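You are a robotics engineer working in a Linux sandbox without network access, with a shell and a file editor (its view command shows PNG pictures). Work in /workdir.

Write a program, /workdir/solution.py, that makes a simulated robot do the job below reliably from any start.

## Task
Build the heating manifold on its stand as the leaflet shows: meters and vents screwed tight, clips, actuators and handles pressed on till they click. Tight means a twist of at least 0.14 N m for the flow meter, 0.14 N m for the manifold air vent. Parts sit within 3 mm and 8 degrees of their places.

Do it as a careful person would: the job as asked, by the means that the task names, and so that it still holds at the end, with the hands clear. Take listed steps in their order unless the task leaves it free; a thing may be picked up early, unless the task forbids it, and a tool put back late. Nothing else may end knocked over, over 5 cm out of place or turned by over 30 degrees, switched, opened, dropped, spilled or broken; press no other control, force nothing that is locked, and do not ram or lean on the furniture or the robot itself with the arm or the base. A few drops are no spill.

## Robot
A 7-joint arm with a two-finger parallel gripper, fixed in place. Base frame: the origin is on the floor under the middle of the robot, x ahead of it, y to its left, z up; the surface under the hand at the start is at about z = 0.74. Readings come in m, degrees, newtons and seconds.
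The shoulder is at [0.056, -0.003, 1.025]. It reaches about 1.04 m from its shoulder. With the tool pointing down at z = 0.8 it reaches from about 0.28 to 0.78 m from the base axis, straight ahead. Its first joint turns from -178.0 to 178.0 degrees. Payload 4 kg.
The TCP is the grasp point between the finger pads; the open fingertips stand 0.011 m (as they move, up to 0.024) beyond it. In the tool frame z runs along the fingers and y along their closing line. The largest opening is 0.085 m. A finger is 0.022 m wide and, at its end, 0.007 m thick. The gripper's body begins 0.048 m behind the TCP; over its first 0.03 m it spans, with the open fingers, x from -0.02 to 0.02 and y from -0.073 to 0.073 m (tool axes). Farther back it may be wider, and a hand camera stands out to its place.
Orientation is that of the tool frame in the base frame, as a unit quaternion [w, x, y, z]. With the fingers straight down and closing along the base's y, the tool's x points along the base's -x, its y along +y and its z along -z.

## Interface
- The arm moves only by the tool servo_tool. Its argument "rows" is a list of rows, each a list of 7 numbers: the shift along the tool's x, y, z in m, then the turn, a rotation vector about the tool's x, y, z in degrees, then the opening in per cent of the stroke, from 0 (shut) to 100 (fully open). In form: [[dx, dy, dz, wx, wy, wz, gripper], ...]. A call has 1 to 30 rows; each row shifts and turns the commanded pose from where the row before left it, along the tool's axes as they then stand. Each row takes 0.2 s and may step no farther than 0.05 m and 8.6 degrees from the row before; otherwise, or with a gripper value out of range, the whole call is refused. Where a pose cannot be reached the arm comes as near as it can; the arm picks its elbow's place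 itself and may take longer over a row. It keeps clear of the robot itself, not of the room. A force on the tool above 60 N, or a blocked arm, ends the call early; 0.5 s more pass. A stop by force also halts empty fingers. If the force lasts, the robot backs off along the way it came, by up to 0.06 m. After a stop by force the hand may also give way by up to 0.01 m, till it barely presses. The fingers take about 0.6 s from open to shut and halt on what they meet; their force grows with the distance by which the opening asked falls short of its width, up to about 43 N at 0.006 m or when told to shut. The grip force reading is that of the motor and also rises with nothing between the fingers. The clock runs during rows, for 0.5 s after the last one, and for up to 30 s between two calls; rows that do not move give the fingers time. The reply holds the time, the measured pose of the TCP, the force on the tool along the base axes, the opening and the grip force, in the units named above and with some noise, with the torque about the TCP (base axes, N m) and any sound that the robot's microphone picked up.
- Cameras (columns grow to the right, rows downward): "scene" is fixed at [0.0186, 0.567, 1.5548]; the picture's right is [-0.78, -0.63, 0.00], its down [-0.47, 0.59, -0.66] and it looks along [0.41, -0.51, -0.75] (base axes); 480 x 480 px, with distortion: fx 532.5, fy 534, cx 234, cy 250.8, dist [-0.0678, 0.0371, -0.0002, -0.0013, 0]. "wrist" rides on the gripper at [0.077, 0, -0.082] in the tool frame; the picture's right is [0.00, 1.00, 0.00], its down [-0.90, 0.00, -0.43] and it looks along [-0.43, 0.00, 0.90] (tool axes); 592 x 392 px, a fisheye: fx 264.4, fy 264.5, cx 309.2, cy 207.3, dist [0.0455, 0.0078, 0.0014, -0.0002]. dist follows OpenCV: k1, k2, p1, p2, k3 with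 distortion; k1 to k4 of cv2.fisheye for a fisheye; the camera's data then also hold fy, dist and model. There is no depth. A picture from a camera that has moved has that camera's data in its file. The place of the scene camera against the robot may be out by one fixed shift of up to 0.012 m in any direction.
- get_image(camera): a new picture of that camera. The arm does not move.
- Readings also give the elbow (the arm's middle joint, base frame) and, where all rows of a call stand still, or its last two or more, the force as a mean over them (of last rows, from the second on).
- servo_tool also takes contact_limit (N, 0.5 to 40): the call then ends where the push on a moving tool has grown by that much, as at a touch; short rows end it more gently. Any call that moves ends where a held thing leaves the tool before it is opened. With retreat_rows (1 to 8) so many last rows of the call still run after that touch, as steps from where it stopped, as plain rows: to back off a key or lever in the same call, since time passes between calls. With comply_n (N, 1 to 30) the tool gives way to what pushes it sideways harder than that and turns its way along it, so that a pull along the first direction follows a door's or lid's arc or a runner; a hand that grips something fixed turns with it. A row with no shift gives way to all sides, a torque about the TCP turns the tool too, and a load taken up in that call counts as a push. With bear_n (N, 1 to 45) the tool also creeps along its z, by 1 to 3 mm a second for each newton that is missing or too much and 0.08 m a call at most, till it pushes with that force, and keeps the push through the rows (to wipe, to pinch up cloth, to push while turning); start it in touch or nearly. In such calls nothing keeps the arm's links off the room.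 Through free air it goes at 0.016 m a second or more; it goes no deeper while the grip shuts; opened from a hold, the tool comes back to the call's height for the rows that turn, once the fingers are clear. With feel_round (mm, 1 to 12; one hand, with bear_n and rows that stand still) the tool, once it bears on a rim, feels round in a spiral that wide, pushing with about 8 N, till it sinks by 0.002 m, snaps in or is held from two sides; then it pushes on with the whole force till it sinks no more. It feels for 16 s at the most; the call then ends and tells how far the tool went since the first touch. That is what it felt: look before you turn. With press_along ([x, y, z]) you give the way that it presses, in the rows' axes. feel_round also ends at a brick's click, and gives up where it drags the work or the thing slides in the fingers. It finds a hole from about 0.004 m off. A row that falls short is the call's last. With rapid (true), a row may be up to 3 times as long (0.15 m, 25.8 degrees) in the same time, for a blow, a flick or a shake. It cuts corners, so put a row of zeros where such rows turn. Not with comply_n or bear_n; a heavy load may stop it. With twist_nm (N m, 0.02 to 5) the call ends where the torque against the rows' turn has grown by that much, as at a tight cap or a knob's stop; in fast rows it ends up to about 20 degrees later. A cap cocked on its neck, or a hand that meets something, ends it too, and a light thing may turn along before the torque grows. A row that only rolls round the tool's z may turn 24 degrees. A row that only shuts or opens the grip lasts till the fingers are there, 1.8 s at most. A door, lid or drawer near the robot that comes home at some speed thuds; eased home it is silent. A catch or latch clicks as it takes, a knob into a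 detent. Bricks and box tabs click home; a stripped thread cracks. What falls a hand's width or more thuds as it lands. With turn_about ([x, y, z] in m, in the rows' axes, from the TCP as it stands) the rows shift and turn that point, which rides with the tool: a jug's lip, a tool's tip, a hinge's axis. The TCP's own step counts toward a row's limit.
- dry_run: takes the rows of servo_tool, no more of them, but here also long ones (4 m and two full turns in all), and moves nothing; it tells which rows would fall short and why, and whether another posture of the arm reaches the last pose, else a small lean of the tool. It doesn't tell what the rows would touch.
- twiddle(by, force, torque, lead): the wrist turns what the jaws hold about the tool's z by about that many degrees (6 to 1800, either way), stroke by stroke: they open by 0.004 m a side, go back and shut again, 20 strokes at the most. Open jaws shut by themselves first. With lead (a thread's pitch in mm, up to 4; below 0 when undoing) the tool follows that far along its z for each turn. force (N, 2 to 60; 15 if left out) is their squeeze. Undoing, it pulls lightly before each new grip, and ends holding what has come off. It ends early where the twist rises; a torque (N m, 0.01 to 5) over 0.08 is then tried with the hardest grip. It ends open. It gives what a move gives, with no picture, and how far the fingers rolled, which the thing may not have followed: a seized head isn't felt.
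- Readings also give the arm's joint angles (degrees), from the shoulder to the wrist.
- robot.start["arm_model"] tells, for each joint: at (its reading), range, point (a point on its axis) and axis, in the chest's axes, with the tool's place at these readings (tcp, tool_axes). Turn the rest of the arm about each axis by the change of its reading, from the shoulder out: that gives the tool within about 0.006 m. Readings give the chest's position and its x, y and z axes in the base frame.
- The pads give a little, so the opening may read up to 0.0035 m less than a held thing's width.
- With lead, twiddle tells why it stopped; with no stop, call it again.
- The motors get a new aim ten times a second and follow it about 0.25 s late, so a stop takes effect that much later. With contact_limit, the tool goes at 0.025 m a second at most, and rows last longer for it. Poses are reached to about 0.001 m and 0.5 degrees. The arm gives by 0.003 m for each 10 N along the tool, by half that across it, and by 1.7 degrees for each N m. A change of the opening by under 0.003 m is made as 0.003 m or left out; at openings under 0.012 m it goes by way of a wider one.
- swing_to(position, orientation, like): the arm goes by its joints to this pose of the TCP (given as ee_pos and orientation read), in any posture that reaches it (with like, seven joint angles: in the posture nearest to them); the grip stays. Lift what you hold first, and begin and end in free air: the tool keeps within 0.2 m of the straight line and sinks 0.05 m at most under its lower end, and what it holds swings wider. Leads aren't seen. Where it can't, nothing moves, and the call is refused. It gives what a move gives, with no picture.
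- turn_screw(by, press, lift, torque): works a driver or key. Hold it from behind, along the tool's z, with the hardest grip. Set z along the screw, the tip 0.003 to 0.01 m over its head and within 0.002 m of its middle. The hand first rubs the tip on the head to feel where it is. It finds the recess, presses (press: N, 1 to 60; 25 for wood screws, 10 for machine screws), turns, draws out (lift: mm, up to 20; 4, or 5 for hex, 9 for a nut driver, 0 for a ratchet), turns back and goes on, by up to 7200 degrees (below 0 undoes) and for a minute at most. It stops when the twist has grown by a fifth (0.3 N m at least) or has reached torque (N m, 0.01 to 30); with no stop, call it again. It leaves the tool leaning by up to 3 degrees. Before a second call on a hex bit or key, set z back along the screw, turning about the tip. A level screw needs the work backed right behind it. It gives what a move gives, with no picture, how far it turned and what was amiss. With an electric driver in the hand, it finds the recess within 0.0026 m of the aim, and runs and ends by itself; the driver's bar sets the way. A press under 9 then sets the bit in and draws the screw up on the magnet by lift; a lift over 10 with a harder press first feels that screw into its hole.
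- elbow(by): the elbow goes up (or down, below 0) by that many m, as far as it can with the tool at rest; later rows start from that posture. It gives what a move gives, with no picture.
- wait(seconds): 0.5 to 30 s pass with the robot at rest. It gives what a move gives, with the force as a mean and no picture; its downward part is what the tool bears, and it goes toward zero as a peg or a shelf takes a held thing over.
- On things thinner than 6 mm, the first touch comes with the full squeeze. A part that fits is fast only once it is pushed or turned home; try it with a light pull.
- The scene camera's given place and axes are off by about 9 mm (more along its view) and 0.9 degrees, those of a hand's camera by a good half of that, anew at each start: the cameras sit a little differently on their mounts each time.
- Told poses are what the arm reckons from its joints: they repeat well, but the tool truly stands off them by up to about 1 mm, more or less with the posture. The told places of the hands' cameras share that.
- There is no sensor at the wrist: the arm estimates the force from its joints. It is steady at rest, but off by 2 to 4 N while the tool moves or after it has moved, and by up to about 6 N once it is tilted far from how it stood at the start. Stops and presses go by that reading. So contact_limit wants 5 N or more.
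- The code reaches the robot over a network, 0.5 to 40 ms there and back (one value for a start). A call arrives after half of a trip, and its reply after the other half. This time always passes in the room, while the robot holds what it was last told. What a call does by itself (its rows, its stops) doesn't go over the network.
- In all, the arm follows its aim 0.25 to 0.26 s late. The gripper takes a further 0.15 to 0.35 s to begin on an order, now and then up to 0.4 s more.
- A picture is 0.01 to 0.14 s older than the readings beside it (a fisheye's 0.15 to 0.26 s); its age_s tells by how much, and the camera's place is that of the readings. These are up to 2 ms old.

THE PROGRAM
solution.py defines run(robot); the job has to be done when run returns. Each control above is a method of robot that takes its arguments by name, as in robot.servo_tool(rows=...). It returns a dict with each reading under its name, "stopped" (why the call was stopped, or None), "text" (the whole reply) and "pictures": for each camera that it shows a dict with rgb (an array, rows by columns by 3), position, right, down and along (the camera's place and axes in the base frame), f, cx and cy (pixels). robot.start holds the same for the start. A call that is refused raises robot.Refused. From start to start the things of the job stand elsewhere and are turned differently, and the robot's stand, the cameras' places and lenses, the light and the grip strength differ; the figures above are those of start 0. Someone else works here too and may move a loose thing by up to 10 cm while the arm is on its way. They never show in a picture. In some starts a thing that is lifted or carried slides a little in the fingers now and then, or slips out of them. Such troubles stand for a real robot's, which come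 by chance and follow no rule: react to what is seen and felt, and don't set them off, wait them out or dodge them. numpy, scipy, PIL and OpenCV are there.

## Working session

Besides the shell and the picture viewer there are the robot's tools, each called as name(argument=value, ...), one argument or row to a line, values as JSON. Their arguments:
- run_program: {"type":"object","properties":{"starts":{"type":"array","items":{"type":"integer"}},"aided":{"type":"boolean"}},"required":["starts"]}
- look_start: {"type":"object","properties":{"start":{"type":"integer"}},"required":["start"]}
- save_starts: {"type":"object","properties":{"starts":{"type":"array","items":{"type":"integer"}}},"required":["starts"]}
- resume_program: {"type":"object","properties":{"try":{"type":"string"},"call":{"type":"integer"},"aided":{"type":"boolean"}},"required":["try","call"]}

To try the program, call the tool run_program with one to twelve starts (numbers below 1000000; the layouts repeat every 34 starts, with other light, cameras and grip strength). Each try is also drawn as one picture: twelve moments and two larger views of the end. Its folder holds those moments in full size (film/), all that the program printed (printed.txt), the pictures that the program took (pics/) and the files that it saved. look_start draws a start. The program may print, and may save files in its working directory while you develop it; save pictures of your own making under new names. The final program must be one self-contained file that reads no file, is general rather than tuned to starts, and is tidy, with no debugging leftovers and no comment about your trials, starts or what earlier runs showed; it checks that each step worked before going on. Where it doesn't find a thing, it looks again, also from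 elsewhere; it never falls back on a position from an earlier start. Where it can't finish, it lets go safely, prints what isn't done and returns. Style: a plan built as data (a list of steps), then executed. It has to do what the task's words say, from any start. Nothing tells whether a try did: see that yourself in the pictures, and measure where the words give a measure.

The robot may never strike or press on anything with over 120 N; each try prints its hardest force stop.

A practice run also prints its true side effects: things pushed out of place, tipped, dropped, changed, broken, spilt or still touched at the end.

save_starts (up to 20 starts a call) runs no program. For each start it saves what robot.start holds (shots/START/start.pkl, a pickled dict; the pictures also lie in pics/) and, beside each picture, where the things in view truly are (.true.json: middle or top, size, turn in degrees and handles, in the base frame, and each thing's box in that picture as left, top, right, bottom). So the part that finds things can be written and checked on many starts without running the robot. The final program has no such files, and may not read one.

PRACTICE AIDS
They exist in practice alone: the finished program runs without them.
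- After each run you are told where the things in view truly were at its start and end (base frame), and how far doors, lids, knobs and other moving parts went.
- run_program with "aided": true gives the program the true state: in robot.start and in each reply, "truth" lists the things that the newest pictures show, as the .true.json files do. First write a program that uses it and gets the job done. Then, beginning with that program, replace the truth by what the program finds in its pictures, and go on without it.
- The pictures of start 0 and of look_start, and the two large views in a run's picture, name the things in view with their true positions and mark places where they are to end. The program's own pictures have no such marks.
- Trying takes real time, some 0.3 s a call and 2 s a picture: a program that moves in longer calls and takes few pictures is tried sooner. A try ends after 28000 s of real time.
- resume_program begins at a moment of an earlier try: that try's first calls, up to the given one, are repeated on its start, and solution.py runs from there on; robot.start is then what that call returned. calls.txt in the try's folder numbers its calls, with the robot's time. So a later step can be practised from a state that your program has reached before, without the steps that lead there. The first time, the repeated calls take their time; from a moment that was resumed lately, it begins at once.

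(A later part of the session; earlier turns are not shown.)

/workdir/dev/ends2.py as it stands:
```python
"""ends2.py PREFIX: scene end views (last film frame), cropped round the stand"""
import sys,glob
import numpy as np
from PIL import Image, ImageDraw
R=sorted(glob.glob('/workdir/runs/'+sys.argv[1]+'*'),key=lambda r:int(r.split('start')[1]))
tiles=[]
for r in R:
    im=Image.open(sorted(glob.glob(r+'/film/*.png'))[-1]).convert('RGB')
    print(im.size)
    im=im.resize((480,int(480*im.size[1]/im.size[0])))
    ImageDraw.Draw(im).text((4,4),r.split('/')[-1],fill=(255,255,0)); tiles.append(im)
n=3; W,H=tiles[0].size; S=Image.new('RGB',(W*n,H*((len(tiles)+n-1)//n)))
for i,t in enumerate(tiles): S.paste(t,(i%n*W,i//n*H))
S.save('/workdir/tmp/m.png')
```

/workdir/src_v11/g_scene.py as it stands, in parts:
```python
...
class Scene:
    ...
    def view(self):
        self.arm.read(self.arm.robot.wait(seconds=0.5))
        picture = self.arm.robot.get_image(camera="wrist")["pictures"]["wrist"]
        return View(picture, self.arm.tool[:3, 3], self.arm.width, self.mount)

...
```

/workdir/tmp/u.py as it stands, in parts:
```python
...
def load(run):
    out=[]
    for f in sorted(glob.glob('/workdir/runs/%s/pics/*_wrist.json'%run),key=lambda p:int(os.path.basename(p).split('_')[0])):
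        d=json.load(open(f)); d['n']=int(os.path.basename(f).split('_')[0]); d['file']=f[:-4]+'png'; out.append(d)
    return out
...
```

run_program(
  starts=[192,193,194,195,196,197,198,199,200],
)

```text
start 192: the program ran to its end; ended at 3103 s after 1681 calls; force stops 0; side effects: none; picture: runs/053_start192/film.png
truly, at the start (base frame, m): flow bar middle [0.292, 0.233, 0.776], turned -89.0 degrees; return bar middle [0.335, -0.188, 0.782], turned -90.0 degrees; red lock ring middle [0.7, 0.283, 0.747], turned -168.0 degrees; red lock ring middle [0.359, 0.056, 0.747], turned 159.0 degrees; red lock ring middle [0.398, 0.402, 0.747], turned 5.0 degrees; saddle clip middle [0.527, 0.374, 0.748], turned -57.0 degrees; saddle clip middle [0.64, 0.011, 0.748], turned -126.0 degrees; saddle clip middle [0.417, -0.131, 0.748], turned -139.0 degrees; saddle clip middle [0.545, -0.223, 0.748], turned -156.0 degrees; flow meter middle [0.507, 0.199, 0.751], turned -38.0 degrees; valve actuator middle [0.638, 0.083, 0.76], turned -83.0 degrees; flow meter middle [0.461, 0.285, 0.751], turned -87.0 degrees; valve actuator middle [0.624, -0.328, 0.76], turned -22.0 degrees; flow meter middle [0.385, 0.154, 0.751], turned 154.0 degrees; valve actuator middle [0.576, -0.468, 0.76], turned -98.0 degrees; manifold air vent middle [0.552, 0.473, 0.754], turned 105.0 degrees
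truly, at the end (base frame, m): flow bar middle [0.57, 0.007, 0.857], turned -90.0 degrees; return bar middle [0.48, 0.006, 0.802], turned -90.0 degrees; red lock ring middle [0.57, 0.0, 0.909], turned 173.0 degrees; red lock ring middle [0.57, 0.05, 0.909], turned 143.0 degrees; red lock ring middle [0.57, -0.049, 0.909], turned -49.0 degrees; saddle clip middle [0.57, 0.088, 0.869], turned -90.0 degrees; saddle clip middle [0.48, 0.088, 0.814], turned -90.0 degrees; saddle clip middle [0.48, -0.088, 0.814], turned 90.0 degrees; saddle clip middle [0.57, -0.088, 0.869], turned -90.0 degrees; flow meter middle [0.57, 0.001, 0.91], turned 1.0 degrees; valve actuator middle [0.48, 0.05, 0.851], turned 27.0 degrees; flow meter middle [0.57, -0.049, 0.91], turned 167.0 degrees; valve actuator middle [0.48, 0.0, 0.851], turned 103.0 degrees; flow meter middle [0.57, 0.051, 0.91], turned 65.0 degrees; valve actuator middle [0.48, -0.05, 0.851], turned -58.0 degrees; manifold air vent middle [0.569, -0.127, 0.907], turned 161.0 degrees
Setback: the held thing left the tool; the commanded pose is now the measured one
Setback: the air vent is not where it was
Setback: stopped in row 4: the held thing left the tool; the commanded pose is now the measured one
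The manifold is built.

start 193: the program ran to its end; ended at 3360 s after 1785 calls; force stops 1, the hardest at 78 N; side effects: none; picture: runs/053_start193/film.png
truly, at the start (base frame, m): flow bar middle [0.335, 0.192, 0.782], turned -90.0 degrees; return bar middle [0.335, -0.188, 0.782], turned -90.0 degrees; red lock ring middle [0.401, 0.387, 0.747], turned -166.0 degrees; red lock ring middle [0.418, 0.201, 0.747], turned -59.0 degrees; red lock ring middle [0.694, 0.163, 0.747], turned 36.0 degrees; saddle clip middle [0.283, 0.132, 0.748], turned 17.0 degrees; saddle clip middle [0.522, 0.448, 0.748], turned 117.0 degrees; saddle clip middle [0.59, -0.423, 0.748], turned -23.0 degrees; saddle clip middle [0.474, -0.161, 0.748], turned 96.0 degrees; flow meter middle [0.506, 0.165, 0.751], turned 78.0 degrees; valve actuator middle [0.412, -0.089, 0.76], turned -77.0 degrees; flow meter middle [0.341, 0.423, 0.751], turned 160.0 degrees; valve actuator middle [0.33, -0.454, 0.76], turned -160.0 degrees; flow meter middle [0.464, 0.345, 0.776], turned -57.0 degrees; valve actuator middle [0.664, -0.133, 0.76], turned -169.0 degrees; manifold air vent middle [0.512, 0.367, 0.754], turned 105.0 degrees
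truly, at the end (base frame, m): flow bar middle [0.569, 0.006, 0.857], turned -90.0 degrees; return bar middle [0.48, 0.007, 0.802], turned -90.0 degrees; red lock ring middle [0.57, -0.051, 0.909], turned 140.0 degrees; red lock ring middle [0.57, 0.0, 0.909], turned -103.0 degrees; red lock ring middle [0.57, 0.05, 0.909], turned -169.0 degrees; saddle clip middle [0.48, 0.088, 0.814], turned 90.0 degrees; saddle clip middle [0.57, 0.088, 0.869], turned -90.0 degrees; saddle clip middle [0.57, -0.088, 0.869], turned -90.0 degrees; saddle clip middle [0.48, -0.088, 0.814], turned -90.0 degrees; flow meter middle [0.569, 0.05, 0.91], turned -175.0 degrees; valve actuator middle [0.48, 0.05, 0.851], turned -52.0 degrees; flow meter middle [0.569, 0.0, 0.91], turned -179.0 degrees; valve actuator middle [0.48, -0.05, 0.851], turned -105.0 degrees; flow meter middle [0.569, -0.05, 0.91], turned -86.0 degrees; valve actuator middle [0.48, 0.0, 0.851], turned -52.0 degrees; manifold air vent middle [0.569, -0.128, 0.907], turned -101.0 degrees
Setback: no flow meter is found
Setback: the actuator is not where it was
The manifold is built.

start 194: the program ran to its end; ended at 3100 s after 1638 calls; force stops 0; side effects: none; picture: runs/053_start194/film.png
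truly, at the start (base frame, m): flow bar middle [0.208, 0.337, 0.782], turned -45.0 degrees; return bar middle [0.476, 0.068, 0.782], turned -45.0 degrees; red lock ring middle [0.065, 0.389, 0.747], turned 163.0 degrees; red lock ring middle [0.44, 0.577, 0.747], turned 116.0 degrees; red lock ring middle [0.351, 0.706, 0.747], turned -106.0 degrees; saddle clip middle [0.589, 0.416, 0.748], turned -140.0 degrees; saddle clip middle [0.345, 0.206, 0.748], turned -51.0 degrees; saddle clip middle [0.653, 0.118, 0.748], turned 97.0 degrees; saddle clip middle [0.563, 0.078, 0.748], turned -107.0 degrees; flow meter middle [0.364, 0.41, 0.754], turned -4.0 degrees; valve actuator middle [0.617, -0.095, 0.76], turned 34.0 degrees; flow meter middle [0.339, 0.333, 0.754], turned -167.0 degrees; valve actuator middle [0.88, 0.002, 0.76], turned 87.0 degrees; flow meter middle [0.064, 0.518, 0.751], turned 163.0 degrees; valve actuator middle [0.576, 0.205, 0.76], turned -109.0 degrees; manifold air vent middle [0.027, 0.585, 0.754], turned 99.0 degrees
truly, at the end (base frame, m): flow bar middle [0.504, 0.372, 0.857], turned -45.0 degrees; return bar middle [0.441, 0.309, 0.802], turned -45.0 degrees; red lock ring middle [0.545, 0.333, 0.909], turned -82.0 degrees; red lock ring middle [0.474, 0.402, 0.909], turned 136.0 degrees; red lock ring middle [0.509, 0.367, 0.909], turned -38.0 degrees; saddle clip middle [0.447, 0.43, 0.869], turned 135.0 degrees; saddle clip middle [0.383, 0.366, 0.814], turned -45.0 degrees; saddle clip middle [0.571, 0.305, 0.869], turned 135.0 degrees; saddle clip middle [0.508, 0.242, 0.814], turned -45.0 degrees; flow meter middle [0.509, 0.367, 0.91], turned 157.0 degrees; valve actuator middle [0.446, 0.304, 0.851], turned 135.0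 degrees; flow meter middle [0.474, 0.402, 0.91], turned 51.0 degrees; valve actuator middle [0.481, 0.269, 0.851], turned -68.0 degrees; flow meter middle [0.544, 0.332, 0.91], turned -150.0 degrees; valve actuator middle [0.41, 0.339, 0.851], turned 135.0 degrees; manifold air vent middle [0.6, 0.277, 0.907], turned -144.0 degrees
The manifold is built.

start 195: the program ran to its end; ended at 3109 s after 1702 calls; force stops 0; side effects: none; picture: runs/053_start195/film.png
truly, at the start (base frame, m): flow bar middle [0.276, 0.223, 0.776], turned -93.0 degrees; return bar middle [0.335, -0.188, 0.782], turned -90.0 degrees; red lock ring middle [0.431, 0.178, 0.747], turned 113.0 degrees; red lock ring middle [0.561, 0.437, 0.747], turned 139.0 degrees; red lock ring middle [0.33, 0.033, 0.747], turned -141.0 degrees; saddle clip middle [0.648, 0.037, 0.748], turned 103.0 degrees; saddle clip middle [0.669, 0.333, 0.748], turned 98.0 degrees; saddle clip middle [0.637, -0.096, 0.748], turned 120.0 degrees; saddle clip middle [0.339, -0.518, 0.748], turned 95.0 degrees; flow meter middle [0.502, 0.235, 0.751], turned -169.0 degrees; valve actuator middle [0.757, -0.382, 0.76], turned 95.0 degrees; flow meter middle [0.526, 0.365, 0.751], turned -178.0 degrees; valve actuator middle [0.549, -0.183, 0.76], turned -158.0 degrees; flow meter middle [0.393, 0.014, 0.751], turned 29.0 degrees; valve actuator middle [0.662, -0.21, 0.76], turned 104.0 degrees; manifold air vent middle [0.403, 0.3, 0.754], turned 117.0 degrees
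truly, at the end (base frame, m): flow bar middle [0.57, 0.008, 0.857], turned -90.0 degrees; return bar middle [0.48, 0.007, 0.802], turned -90.0 degrees; red lock ring middle [0.571, 0.051, 0.909], turned 93.0 degrees; red lock ring middle [0.571, -0.049, 0.909], turned 86.0 degrees; red lock ring middle [0.571, 0.002, 0.909], turned 175.0 degrees; saddle clip middle [0.48, 0.088, 0.814], turned -90.0 degrees; saddle clip middle [0.57, 0.088, 0.869], turned 90.0 degrees; saddle clip middle [0.48, -0.088, 0.814], turned -90.0 degrees; saddle clip middle [0.57, -0.088, 0.869], turned -90.0 degrees; flow meter middle [0.57, 0.001, 0.91], turned -172.0 degrees; valve actuator middle [0.48, -0.049, 0.851], turned 60.0 degrees; flow meter middle [0.57, -0.049, 0.91], turned -173.0 degrees; valve actuator middle [0.48, 0.051, 0.851], turned -90.0 degrees; flow meter middle [0.57, 0.051, 0.91], turned -173.0 degrees; valve actuator middle [0.48, 0.001, 0.851], turned -93.0 degrees; manifold air vent middle [0.57, -0.127, 0.907], turned -98.0 degrees
Setback: stopped in row 4: the held thing left the tool; the commanded pose is now the measured one
Setback: the held thing left the tool; the commanded pose is now the measured one
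The manifold is built.

start 196: the program ran to its end; ended at 3132 s after 1644 calls; force stops 0; side effects: none; picture: runs/053_start196/film.png
truly, at the start (base frame, m): flow bar middle [0.285, 0.092, 0.782], turned -90.0 degrees; return bar middle [0.285, -0.288, 0.782], turned -90.0 degrees; red lock ring middle [0.578, -0.033, 0.747], turned 116.0 degrees; red lock ring middle [0.372, 0.353, 0.747], turned 12.0 degrees; red lock ring middle [0.702, 0.145, 0.747], turned 4.0 degrees; saddle clip middle [0.502, 0.187, 0.748], turned -167.0 degrees; saddle clip middle [0.224, 0.134, 0.748], turned 41.0 degrees; saddle clip middle [0.515, -0.451, 0.748], turned 32.0 degrees; saddle clip middle [0.66, -0.537, 0.748], turned 76.0 degrees; flow meter middle [0.372, 0.097, 0.751], turned -68.0 degrees; valve actuator middle [0.515, -0.256, 0.76], turned -180.0 degrees; flow meter middle [0.482, 0.314, 0.751], turned -150.0 degrees; valve actuator middle [0.319, -0.526, 0.76], turned -163.0 degrees; flow meter middle [0.537, 0.035, 0.754], turned 43.0 degrees; valve actuator middle [0.392, -0.42, 0.76], turned -46.0 degrees; manifold air vent middle [0.504, 0.099, 0.754], turned 135.0 degrees
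truly, at the end (base frame, m): flow bar middle [0.52, -0.093, 0.857], turned -90.0 degrees; return bar middle [0.43, -0.093, 0.802], turned -90.0 degrees; red lock ring middle [0.52, -0.049, 0.909], turned 117.0 degrees; red lock ring middle [0.52, -0.149, 0.909], turned -49.0 degrees; red lock ring middle [0.519, -0.1, 0.909], turned 46.0 degrees; saddle clip middle [0.43, -0.012, 0.814], turned 90.0 degrees; saddle clip middle [0.52, -0.012, 0.869], turned 90.0 degrees; saddle clip middle [0.43, -0.188, 0.814], turned 90.0 degrees; saddle clip middle [0.52, -0.188, 0.869], turned 90.0 degrees; flow meter middle [0.52, -0.049, 0.91], turned 7.0 degrees; valve actuator middle [0.43, -0.099, 0.851], turned -65.0 degrees; flow meter middle [0.52, -0.149, 0.91], turned 166.0 degrees; valve actuator middle [0.43, -0.149, 0.851], turned -105.0 degrees; flow meter middle [0.52, -0.099, 0.91], turned 166.0 degrees; valve actuator middle [0.43, -0.049, 0.851], turned -128.0 degrees; manifold air vent middle [0.431, -0.227, 0.852], turned -102.0 degrees
Setback: the actuator is not where it was
The manifold is built.

start 197: the program ran to its end; ended at 5383 s after 2701 calls; force stops 0; side effects: mf actuator2 on the floor; picture: runs/053_start197/film.png
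truly, at the start (base frame, m): flow bar middle [0.243, 0.372, 0.782], turned -45.0 degrees; return bar middle [0.512, 0.104, 0.782], turned -45.0 degrees; red lock ring middle [0.354, 0.393, 0.747], turned -40.0 degrees; red lock ring middle [0.21, 0.516, 0.747], turned 160.0 degrees; red lock ring middle [0.461, 0.617, 0.747], turned -16.0 degrees; saddle clip middle [0.077, 0.48, 0.748], turned -35.0 degrees; saddle clip middle [0.093, 0.642, 0.748], turned -56.0 degrees; saddle clip middle [0.724, 0.183, 0.748], turned 40.0 degrees; saddle clip middle [0.392, 0.231, 0.748], turned 134.0 degrees; flow meter middle [0.403, 0.644, 0.751], turned -84.0 degrees; valve actuator middle [0.632, 0.268, 0.76], turned -85.0 degrees; flow meter middle [0.358, 0.483, 0.751], turned 76.0 degrees; valve actuator middle [0.46, 0.276, 0.76], turned -49.0 degrees; flow meter middle [0.54, 0.549, 0.751], turned -150.0 degrees; valve actuator middle [0.773, 0.073, 0.76], turned 11.0 degrees; manifold air vent middle [0.324, 0.767, 0.754], turned -38.0 degrees
truly, at the end (base frame, m): flow bar middle [0.54, 0.407, 0.857], turned -45.0 degrees; return bar middle [0.476, 0.344, 0.802], turned -45.0 degrees; red lock ring middle [0.508, 0.438, 0.909], turned -67.0 degrees; red lock ring middle [0.581, 0.368, 0.909], turned 119.0 degrees; red lock ring middle [0.544, 0.402, 0.909], turned -29.0 degrees; saddle clip middle [0.482, 0.465, 0.869], turned -45.0 degrees; saddle clip middle [0.607, 0.341, 0.869], turned -45.0 degrees; saddle clip middle [0.543, 0.277, 0.814], turned -45.0 degrees; saddle clip middle [0.419, 0.402, 0.814], turned -45.0 degrees; flow meter middle [0.58, 0.368, 0.91], turned -148.0 degrees; valve actuator middle [0.445, 0.375, 0.851], turned -30.0 degrees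; flow meter middle [0.545, 0.403, 0.91], turned 140.0 degrees; flow meter middle [0.509, 0.438, 0.91], turned 61.0 degrees; valve actuator middle [0.481, 0.34, 0.851], turned -140.0 degrees; manifold air vent middle [0.635, 0.313, 0.907], turned 148.0 degrees; red butterfly handle middle [0.451, 0.496, 0.896], turned -44.0 degrees
Setback: the saddle clip does not click
Setback: stopped in row 5: the held thing left the tool; the commanded pose is now the measured one
Setback: the held thing left the tool; the commanded pose is now the measured one
Setback: no actuator is found
Setback: no actuator is found
Setback: no actuator is found
Setback: no actuator is found
Setback: no actuator is found
Setback: no actuator is found
Setback: no actuator is found
Setback: no actuator is found
Setback: no actuator is found
Setback: no actuator is found
Setback: no actuator is found
Setback: no actuator is found
Not done: actuator

start 198: the program ran to its end; ended at 3230 s after 1722 calls; force stops 0; side effects: none; picture: runs/053_start198/film.png
truly, at the start (base frame, m): flow bar middle [0.137, 0.408, 0.782], turned -45.0 degrees; return bar middle [0.516, 0.181, 0.776], turned -138.0 degrees; red lock ring middle [0.254, 0.541, 0.747], turned 108.0 degrees; red lock ring middle [0.0, 0.64, 0.747], turned 17.0 degrees; red lock ring middle [0.41, 0.623, 0.747], turned -167.0 degrees; saddle clip middle [0.202, 0.508, 0.748], turned 35.0 degrees; saddle clip middle [0.063, 0.571, 0.748], turned 98.0 degrees; saddle clip middle [0.432, 0.55, 0.748], turned -34.0 degrees; saddle clip middle [0.306, 0.345, 0.748], turned -5.0 degrees; flow meter middle [0.011, 0.747, 0.751], turned -68.0 degrees; valve actuator middle [0.718, 0.154, 0.76], turned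 84.0 degrees; flow meter middle [0.531, 0.447, 0.751], turned -134.0 degrees; valve actuator middle [0.32, 0.252, 0.76], turned 50.0 degrees; flow meter middle [0.272, 0.409, 0.754], turned 61.0 degrees; valve actuator middle [0.575, -0.034, 0.76], turned 130.0 degrees; manifold air vent middle [0.292, 0.493, 0.754], turned 23.0 degrees
truly, at the end (base frame, m): flow bar middle [0.434, 0.443, 0.857], turned -45.0 degrees; return bar middle [0.37, 0.379, 0.802], turned -45.0 degrees; red lock ring middle [0.439, 0.438, 0.909], turned 82.0 degrees; red lock ring middle [0.474, 0.404, 0.909], turned -28.0 degrees; red lock ring middle [0.403, 0.474, 0.909], turned -113.0 degrees; saddle clip middle [0.437, 0.313, 0.814], turned -45.0 degrees; saddle clip middle [0.376, 0.501, 0.869], turned -45.0 degrees; saddle clip middle [0.501, 0.376, 0.869], turned -44.0 degrees; saddle clip middle [0.313, 0.437, 0.814], turned -45.0 degrees; flow meter middle [0.473, 0.403, 0.91], turned 156.0 degrees; valve actuator middle [0.375, 0.375, 0.851], turned -15.0 degrees; flow meter middle [0.403, 0.474, 0.91], turned -150.0 degrees; valve actuator middle [0.339, 0.41, 0.851], turned -23.0 degrees; flow meter middle [0.438, 0.439, 0.91], turned 154.0 degrees; valve actuator middle [0.41, 0.339, 0.851], turned -45.0 degrees; manifold air vent middle [0.465, 0.284, 0.852], turned -143.0 degrees
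Setback: the hand has no room there, as it now holds the part
The manifold is built.

start 199: the program ran to its end; ended at 3228 s after 1720 calls; force stops 0; side effects: none; picture: runs/053_start199/film.png
truly, at the start (base frame, m): flow bar middle [0.137, 0.408, 0.782], turned -45.0 degrees; return bar middle [0.406, 0.139, 0.782], turned -45.0 degrees; red lock ring middle [0.24, 0.405, 0.747], turned 65.0 degrees; red lock ring middle [0.171, 0.594, 0.747], turned 19.0 degrees; red lock ring middle [0.305, 0.5, 0.747], turned -124.0 degrees; saddle clip middle [0.394, 0.582, 0.748], turned -127.0 degrees; saddle clip middle [0.455, 0.492, 0.758], turned 42.0 degrees; saddle clip middle [0.707, 0.278, 0.748], turned -172.0 degrees; saddle clip middle [0.67, 0.357, 0.748], turned -140.0 degrees; flow meter middle [0.187, 0.51, 0.751], turned 162.0 degrees; valve actuator middle [0.485, 0.272, 0.76], turned 26.0 degrees; flow meter middle [-0.07, 0.587, 0.751], turned 103.0 degrees; valve actuator middle [0.548, 0.199, 0.76], turned -9.0 degrees; flow meter middle [-0.013, 0.544, 0.751], turned 25.0 degrees; valve actuator middle [0.576, 0.286, 0.76], turned -34.0 degrees; manifold air vent middle [0.027, 0.674, 0.754], turned 9.0 degrees
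truly, at the end (base frame, m): flow bar middle [0.433, 0.443, 0.857], turned -45.0 degrees; return bar middle [0.37, 0.379, 0.802], turned -45.0 degrees; red lock ring middle [0.403, 0.475, 0.909], turned 151.0 degrees; red lock ring middle [0.438, 0.438, 0.909], turned 3.0 degrees; red lock ring middle [0.474, 0.404, 0.909], turned -175.0 degrees; saddle clip middle [0.501, 0.376, 0.869], turned 134.0 degrees; saddle clip middle [0.376, 0.501, 0.869], turned 135.0 degrees; saddle clip middle [0.437, 0.313, 0.814], turned -45.0 degrees; saddle clip middle [0.313, 0.437, 0.814], turned -45.0 degrees; flow meter middle [0.403, 0.474, 0.91], turned -165.0 degrees; valve actuator middle [0.41, 0.339, 0.851], turned -62.0 degrees; flow meter middle [0.474, 0.404, 0.91], turned -133.0 degrees; valve actuator middle [0.374, 0.375, 0.851], turned -18.0 degrees; flow meter middle [0.438, 0.439, 0.91], turned 149.0 degrees; valve actuator middle [0.339, 0.41, 0.851], turned -16.0 degrees; manifold air vent middle [0.529, 0.349, 0.907], turned -55.0 degrees
Setback: the held thing left the tool; the commanded pose is now the measured one
Setback: stopped in row 4: the held thing left the tool; the commanded pose is now the measured one
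Setback: the fingers did not close well on the lock ring
The manifold is built.

start 200: the program ran to its end; ended at 3224 s after 1746 calls; force stops 0; side effects: none; picture: runs/053_start200/film.png
truly, at the start (base frame, m): flow bar middle [0.372, -0.102, 0.782], turned -135.0 degrees; return bar middle [0.093, -0.564, 0.776], turned 138.0 degrees; red lock ring middle [0.6, -0.36, 0.747], turned -64.0 degrees; red lock ring middle [0.795, -0.132, 0.747], turned -7.0 degrees; red lock ring middle [0.746, -0.057, 0.747], turned 150.0 degrees; saddle clip middle [0.501, -0.261, 0.748], turned -129.0 degrees; saddle clip middle [0.74, -0.168, 0.748], turned 74.0 degrees; saddle clip middle [0.443, -0.477, 0.748], turned -29.0 degrees; saddle clip middle [0.261, -0.62, 0.748], turned 121.0 degrees; flow meter middle [0.546, -0.015, 0.751], turned 45.0 degrees; valve actuator middle [-0.011, -0.569, 0.76], turned 157.0 degrees; flow meter middle [0.475, -0.141, 0.751], turned -115.0 degrees; valve actuator middle [0.125, -0.782, 0.76], turned -135.0 degrees; flow meter middle [0.522, -0.442, 0.751], turned -1.0 degrees; valve actuator middle [0.017, -0.659, 0.76], turned 96.0 degrees; manifold air vent middle [0.387, -0.204, 0.754], turned -125.0 degrees
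truly, at the end (base frame, m): flow bar middle [0.407, -0.398, 0.857], turned -135.0 degrees; return bar middle [0.344, -0.335, 0.802], turned -135.0 degrees; red lock ring middle [0.438, -0.368, 0.909], turned -67.0 degrees; red lock ring middle [0.404, -0.403, 0.909], turned -65.0 degrees; red lock ring middle [0.368, -0.438, 0.909], turned 96.0 degrees; saddle clip middle [0.402, -0.277, 0.814], turned 45.0 degrees; saddle clip middle [0.465, -0.341, 0.869], turned 45.0 degrees; saddle clip middle [0.277, -0.402, 0.814], turned 45.0 degrees; saddle clip middle [0.341, -0.465, 0.869], turned 45.0 degrees; flow meter middle [0.368, -0.438, 0.91], turned 128.0 degrees; valve actuator middle [0.375, -0.304, 0.851], turned 60.0 degrees; flow meter middle [0.403, -0.403, 0.91], turned 120.0 degrees; valve actuator middle [0.304, -0.375, 0.851], turned 99.0 degrees; flow meter middle [0.438, -0.367, 0.91], turned 135.0 degrees; valve actuator middle [0.339, -0.34, 0.851], turned 16.0 degrees; manifold air vent middle [0.312, -0.494, 0.907], turned -154.0 degrees
The manifold is built.
```

```bash
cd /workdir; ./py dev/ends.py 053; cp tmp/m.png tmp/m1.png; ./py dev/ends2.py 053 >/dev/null
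```

```text
(no output)
```

View /workdir/tmp/m1.png

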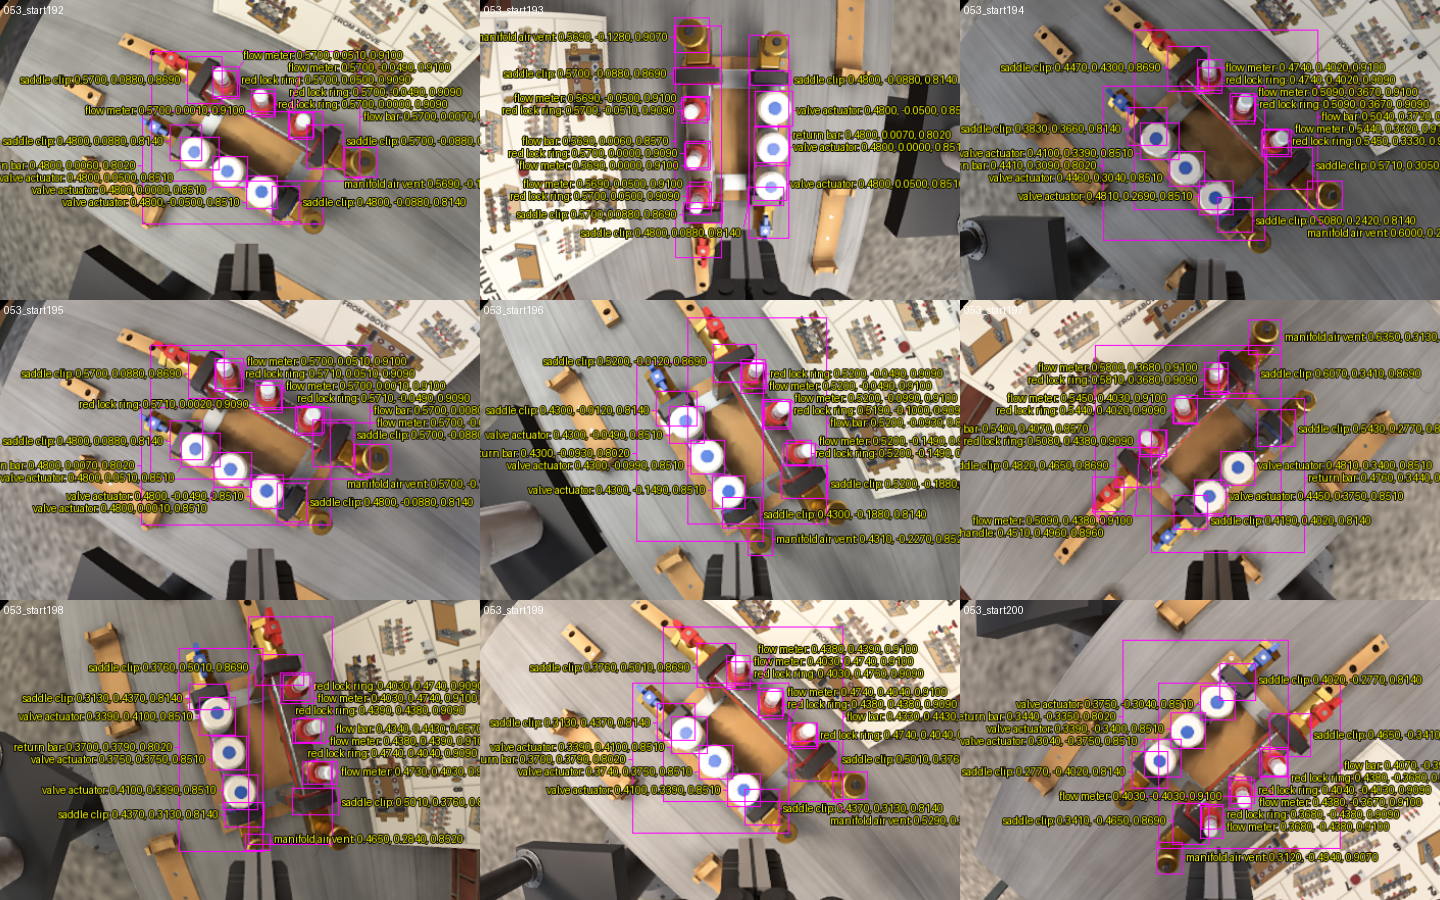

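View /workdir/tmp/m.png

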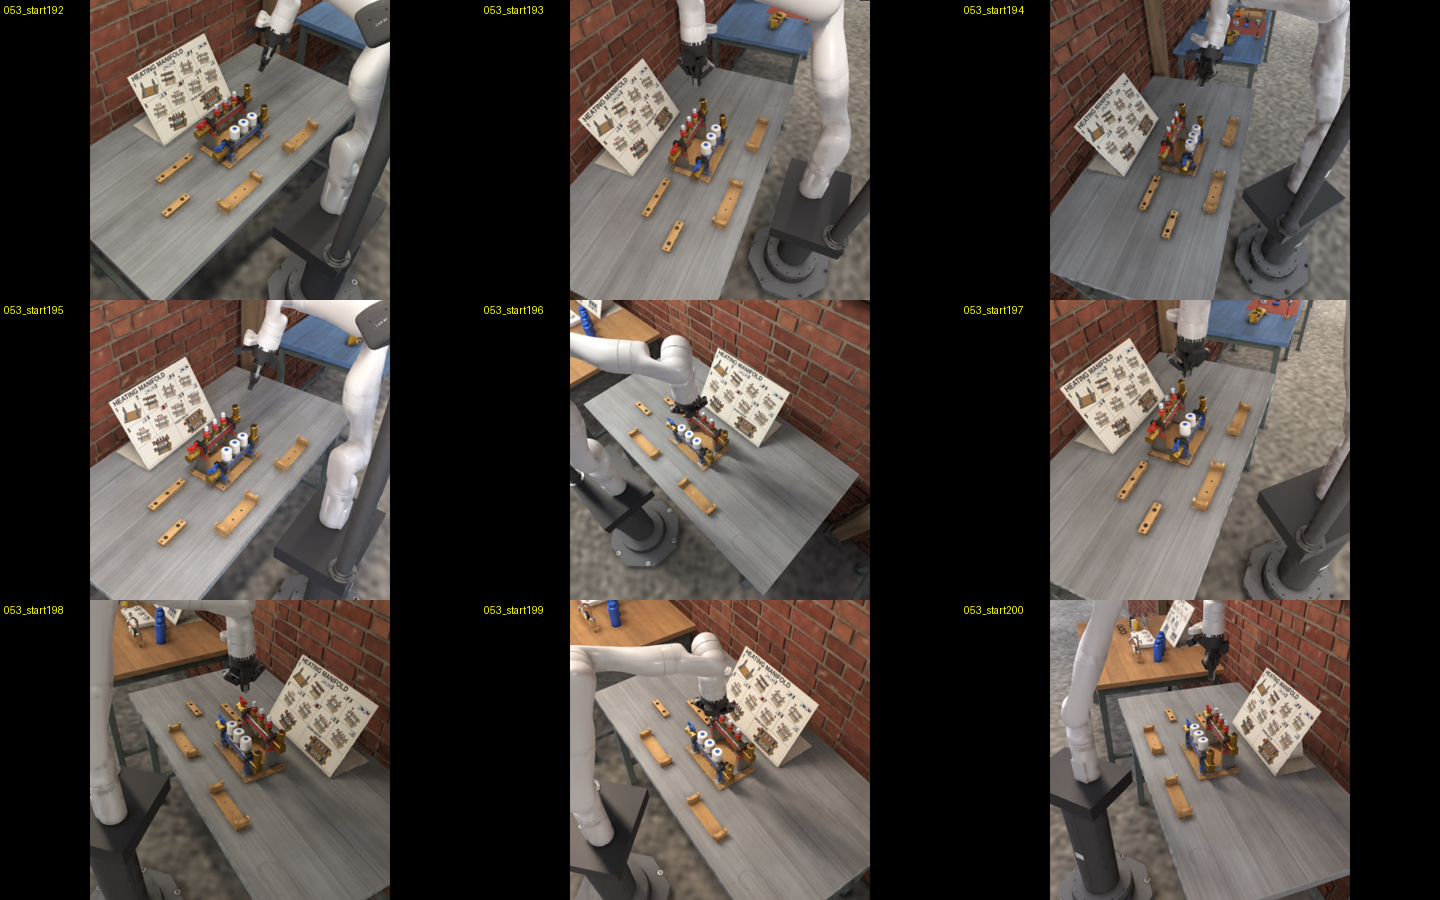

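```bash
cd /workdir; cat tmp/v2.py; cat > tmp/k.py <<'EOF'
from tmp.u import *
D=load('053_start197')
print(len(D))
C=[l.split() for l in open('runs/053_start197/calls.txt')]
last=[i for i,c in enumerate(C) if c[-1]=='twiddle'][-1]; print('last twiddle',C[last])
print([(d['n'],np.int32(view(d).tool[:3,3]*1000).tolist()) for d in D if last<d['n']<last+330])
EOF
./py -m tmp.k; grep -v -e servo_tool -e swing_to -e get_image -e wait -e twiddle runs/053_start193/calls.txt | head; cat runs/053_start193/printed.txt
```

```text
from tmp.u import *
D=load(sys.argv[1])
print([(d['n'],*np.int32(np.array(d['position'])*1000).tolist()) for d in D if int(sys.argv[2])<d['n']<int(sys.argv[3])])
526
last twiddle ['1516', '2980.3', 's', 'twiddle']
[(1522, [320, 764, 762]), (1528, [142, 515, 798]), (1538, [88, 553, 840]), (1541, [156, 547, 858]), (1544, [131, 515, 863]), (1547, [169, 513, 858]), (1552, [148, 533, 815]), (1559, [146, 533, 765]), (1568, [621, 307, 954]), (1579, [632, 312, 977]), (1593, [418, 275, 865]), (1596, [444, 241, 866]), (1601, [458, 275, 821]), (1610, [457, 275, 770]), (1620, [407, 369, 926]), (1623, [457, 393, 941]), (1626, [388, 464, 926]), (1631, [576, 295, 944]), (1634, [548, 306, 944]), (1637, [548, 306, 944]), (1641, [467, 278, 865]), (1644, [407, 284, 828]), (1649, [486, 243, 820]), (1661, [486, 244, 771]), (1669, [283, 484, 806]), (1684, [284, 488, 872]), (1687, [265, 484, 871]), (1690, [290, 490, 872]), (1693, [266, 505, 868]), (1699, [293, 487, 821]), (1706, [294, 487, 771]), (1717, [258, 491, 896]), (1720, [179, 551, 912]), (1723, [161, 553, 946]), (1726, [317, 398, 946]), (1729, [446, 189, 945]), (1732, [546, 11, 945]), (1735, [646, -121, 945]), (1738, [809, 40, 909]), (1741, [703, 236, 946]), (1746, [539, 490, 951]), (1749, [358, 603, 946]), (1752, [222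, 710, 945]), (1756, [428, 442, 942]), (1760, [369, 502, 896]), (1764, [420, 423, 941]), (1767, [541, 282, 939]), (1770, [548, 306, 943]), (1774, [576, 295, 943]), (1778, [599, 313, 990]), (1781, [633, 83, 870]), (1784, [618, 39, 839]), (1789, [653, 117, 828]), (1796, [653, 117, 779]), (1803, [443, 375, 893]), (1823, [706, 53, 849]), (1826, [733, 40, 860]), (1831, [775, 74, 818]), (1843, [776, 75, 769])]
Setback: no flow meter is found
Setback: the actuator is not where it was
The manifold is built.
```

```bash
cd /workdir; sed -n 1650,1722p runs/053_start197/calls.txt | awk '{printf "%s:%s:%s ", $1,$2,substr($4,1,5)}'; echo; cat tmp/v.py; ./py -m tmp.v 053_start197 1661 1669 1684 1687 1699 1706 1717 1720 1723
```

```text
1650:3187.9:get_i 1651:3192.4:swing 1652:3193.4:wait 1653:3193.4:get_i 1654:3195.3:swing 1655:3196.3:wait 1656:3196.3:get_i 1657:3198.5:swing 1658:3199.5:wait 1659:3199.5:get_i 1660:3201.3:swing 1661:3202.3:wait 1662:3202.3:get_i 1663:3204.1:swing 1664:3205.1:wait 1665:3205.1:get_i 1666:3206.7:swing 1667:3207.7:wait 1668:3207.7:get_i 1669:3209.7:swing 1670:3210.7:wait 1671:3210.7:get_i 1672:3211.9:servo 1673:3214.3:swing 1674:3216.6:swing 1675:3217.7:wait 1676:3217.7:get_i 1677:3221.1:swing 1678:3222.1:wait 1679:3222.1:get_i 1680:3223.3:swing 1681:3224.3:wait 1682:3224.3:get_i 1683:3230.9:swing 1684:3232.2:servo 1685:3233.2:wait 1686:3233.2:get_i 1687:3234.7:swing 1688:3236.1:swing 1689:3237.1:wait 1690:3237.1:get_i 1691:3238.9:swing 1692:3241.0:swing 1693:3242.1:wait 1694:3242.1:get_i 1695:3247.8:swing 1696:3248.8:wait 1697:3248.8:get_i 1698:3254.7:swing 1699:3255.7:wait 1700:3255.7:get_i 1701:3261.2:swing 1702:3262.2:wait 1703:3262.2:get_i 1704:3273.0:swing 1705:3276.1:swing 1706:3277.2:wait 1707:3277.2:get_i 1708:3301.6:swing 1709:3302.6:wait 1710:3302.6:get_i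 1711:3305.2:swing 1712:3306.2:wait 1713:3306.2:get_i 1714:3311.2:swing 1715:3312.6:servo 1716:3314.1:servo 1717:3315.1:wait 1718:3315.1:get_i 1719:3316.6:servo 1720:3319.5:servo 1721:3320.4:servo 1722:3321.7:servo 
from tmp.u import *
D={d['n']:d for d in load(sys.argv[1])}
N=list(map(int,sys.argv[2:]))
S=Image.new('RGB',(592*3,392*((len(N)+2)//3)))
for i,n in enumerate(N):
    im=Image.open(D[n]['file']).convert('RGB'); ImageDraw.Draw(im).text((3,3),str(n),fill=(255,255,0)); S.paste(im,(i%3*592,i//3*392))
S.resize((1480,int(S.size[1]*1480/S.size[0]))).save('/workdir/tmp/m.png')
```

View /workdir/tmp/m.png

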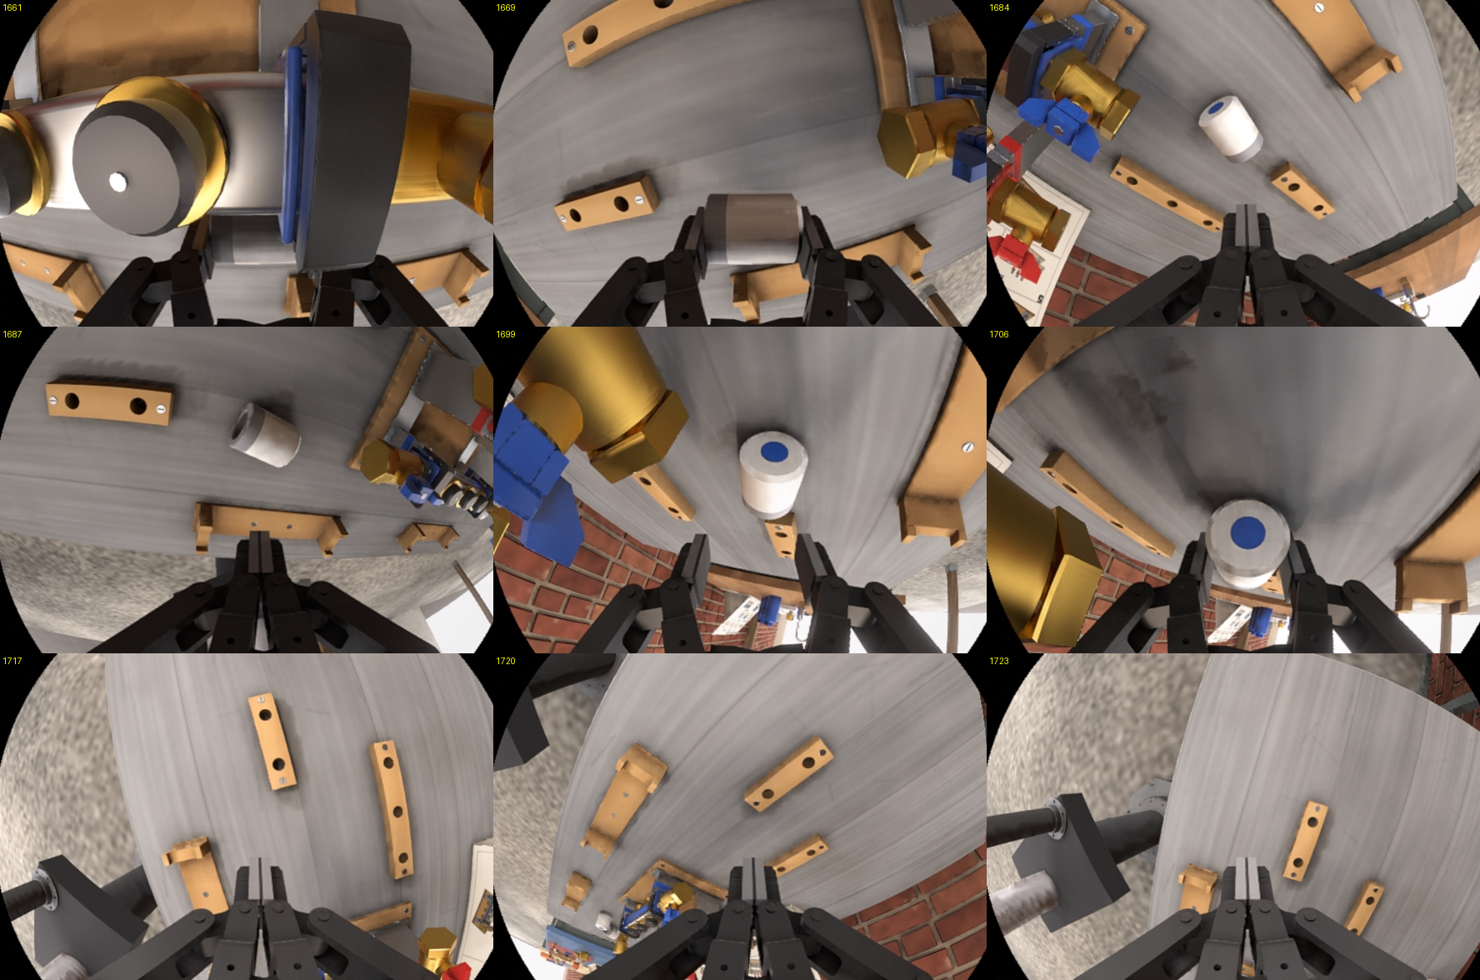

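```bash
cd /workdir; cat src/g_scene.py | grep -n -B6 -A3 "suppress\|except"; ls runs/053_start193/film; head -3 runs/053_start193/calls.txt; grep -c . runs/053_start193/calls.txt; grep -i -n "stop\|force" runs/053_start193/calls.txt | head; ls runs/053_start193/pics | sort -n | tail -3; cat runs/053_start193/pics/$(ls runs/053_start193/pics | sort -n | grep json | tail -1)
```

```text
80-        """Take the empty hand to where it sees a place well. Returns a list of one view, or of none."""
81-        if self.arm.opening:
82-            self.arm.jaws(0)
83-        terrain = self.terrain()
84-        for farther in (1, 1.25, 1.55):
85-            for tool, joints in viewpoints(place, distance * farther, terrain, self.arm.joints, earlier, rolls):
86:                with contextlib.suppress(Setback):
87-                    self.arm.travel(terrain, tool, joints)
88-                    return [self.view()]
89-        return []
00_0s.png
01_61s.png
02_185s.png
03_288s.png
04_472s.png
05_724s.png
06_1106s.png
07_1360s.png
08_1692s.png
09_2107s.png
10_2809s.png
11_3360s.png
1 1.7 s servo_tool
2 3.9 s swing_to
3 4.9 s wait
1782
1832_wrist.png
1855_wrist.json
1855_wrist.png
{"position": [0.5258, -0.0788, 1.1967], "right": [-1.0, 0.0002, 0.0016], "down": [0.0008, 0.9043, 0.4269], "along": [-0.0014, 0.4269, -0.9043], "f": 264.4, "cx": 309.2, "cy": 207.3, "fy": 264.5, "dist": [0.0455, 0.0078, 0.0014, -0.0002], "model": "fisheye", "age_s": 0.223}
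```

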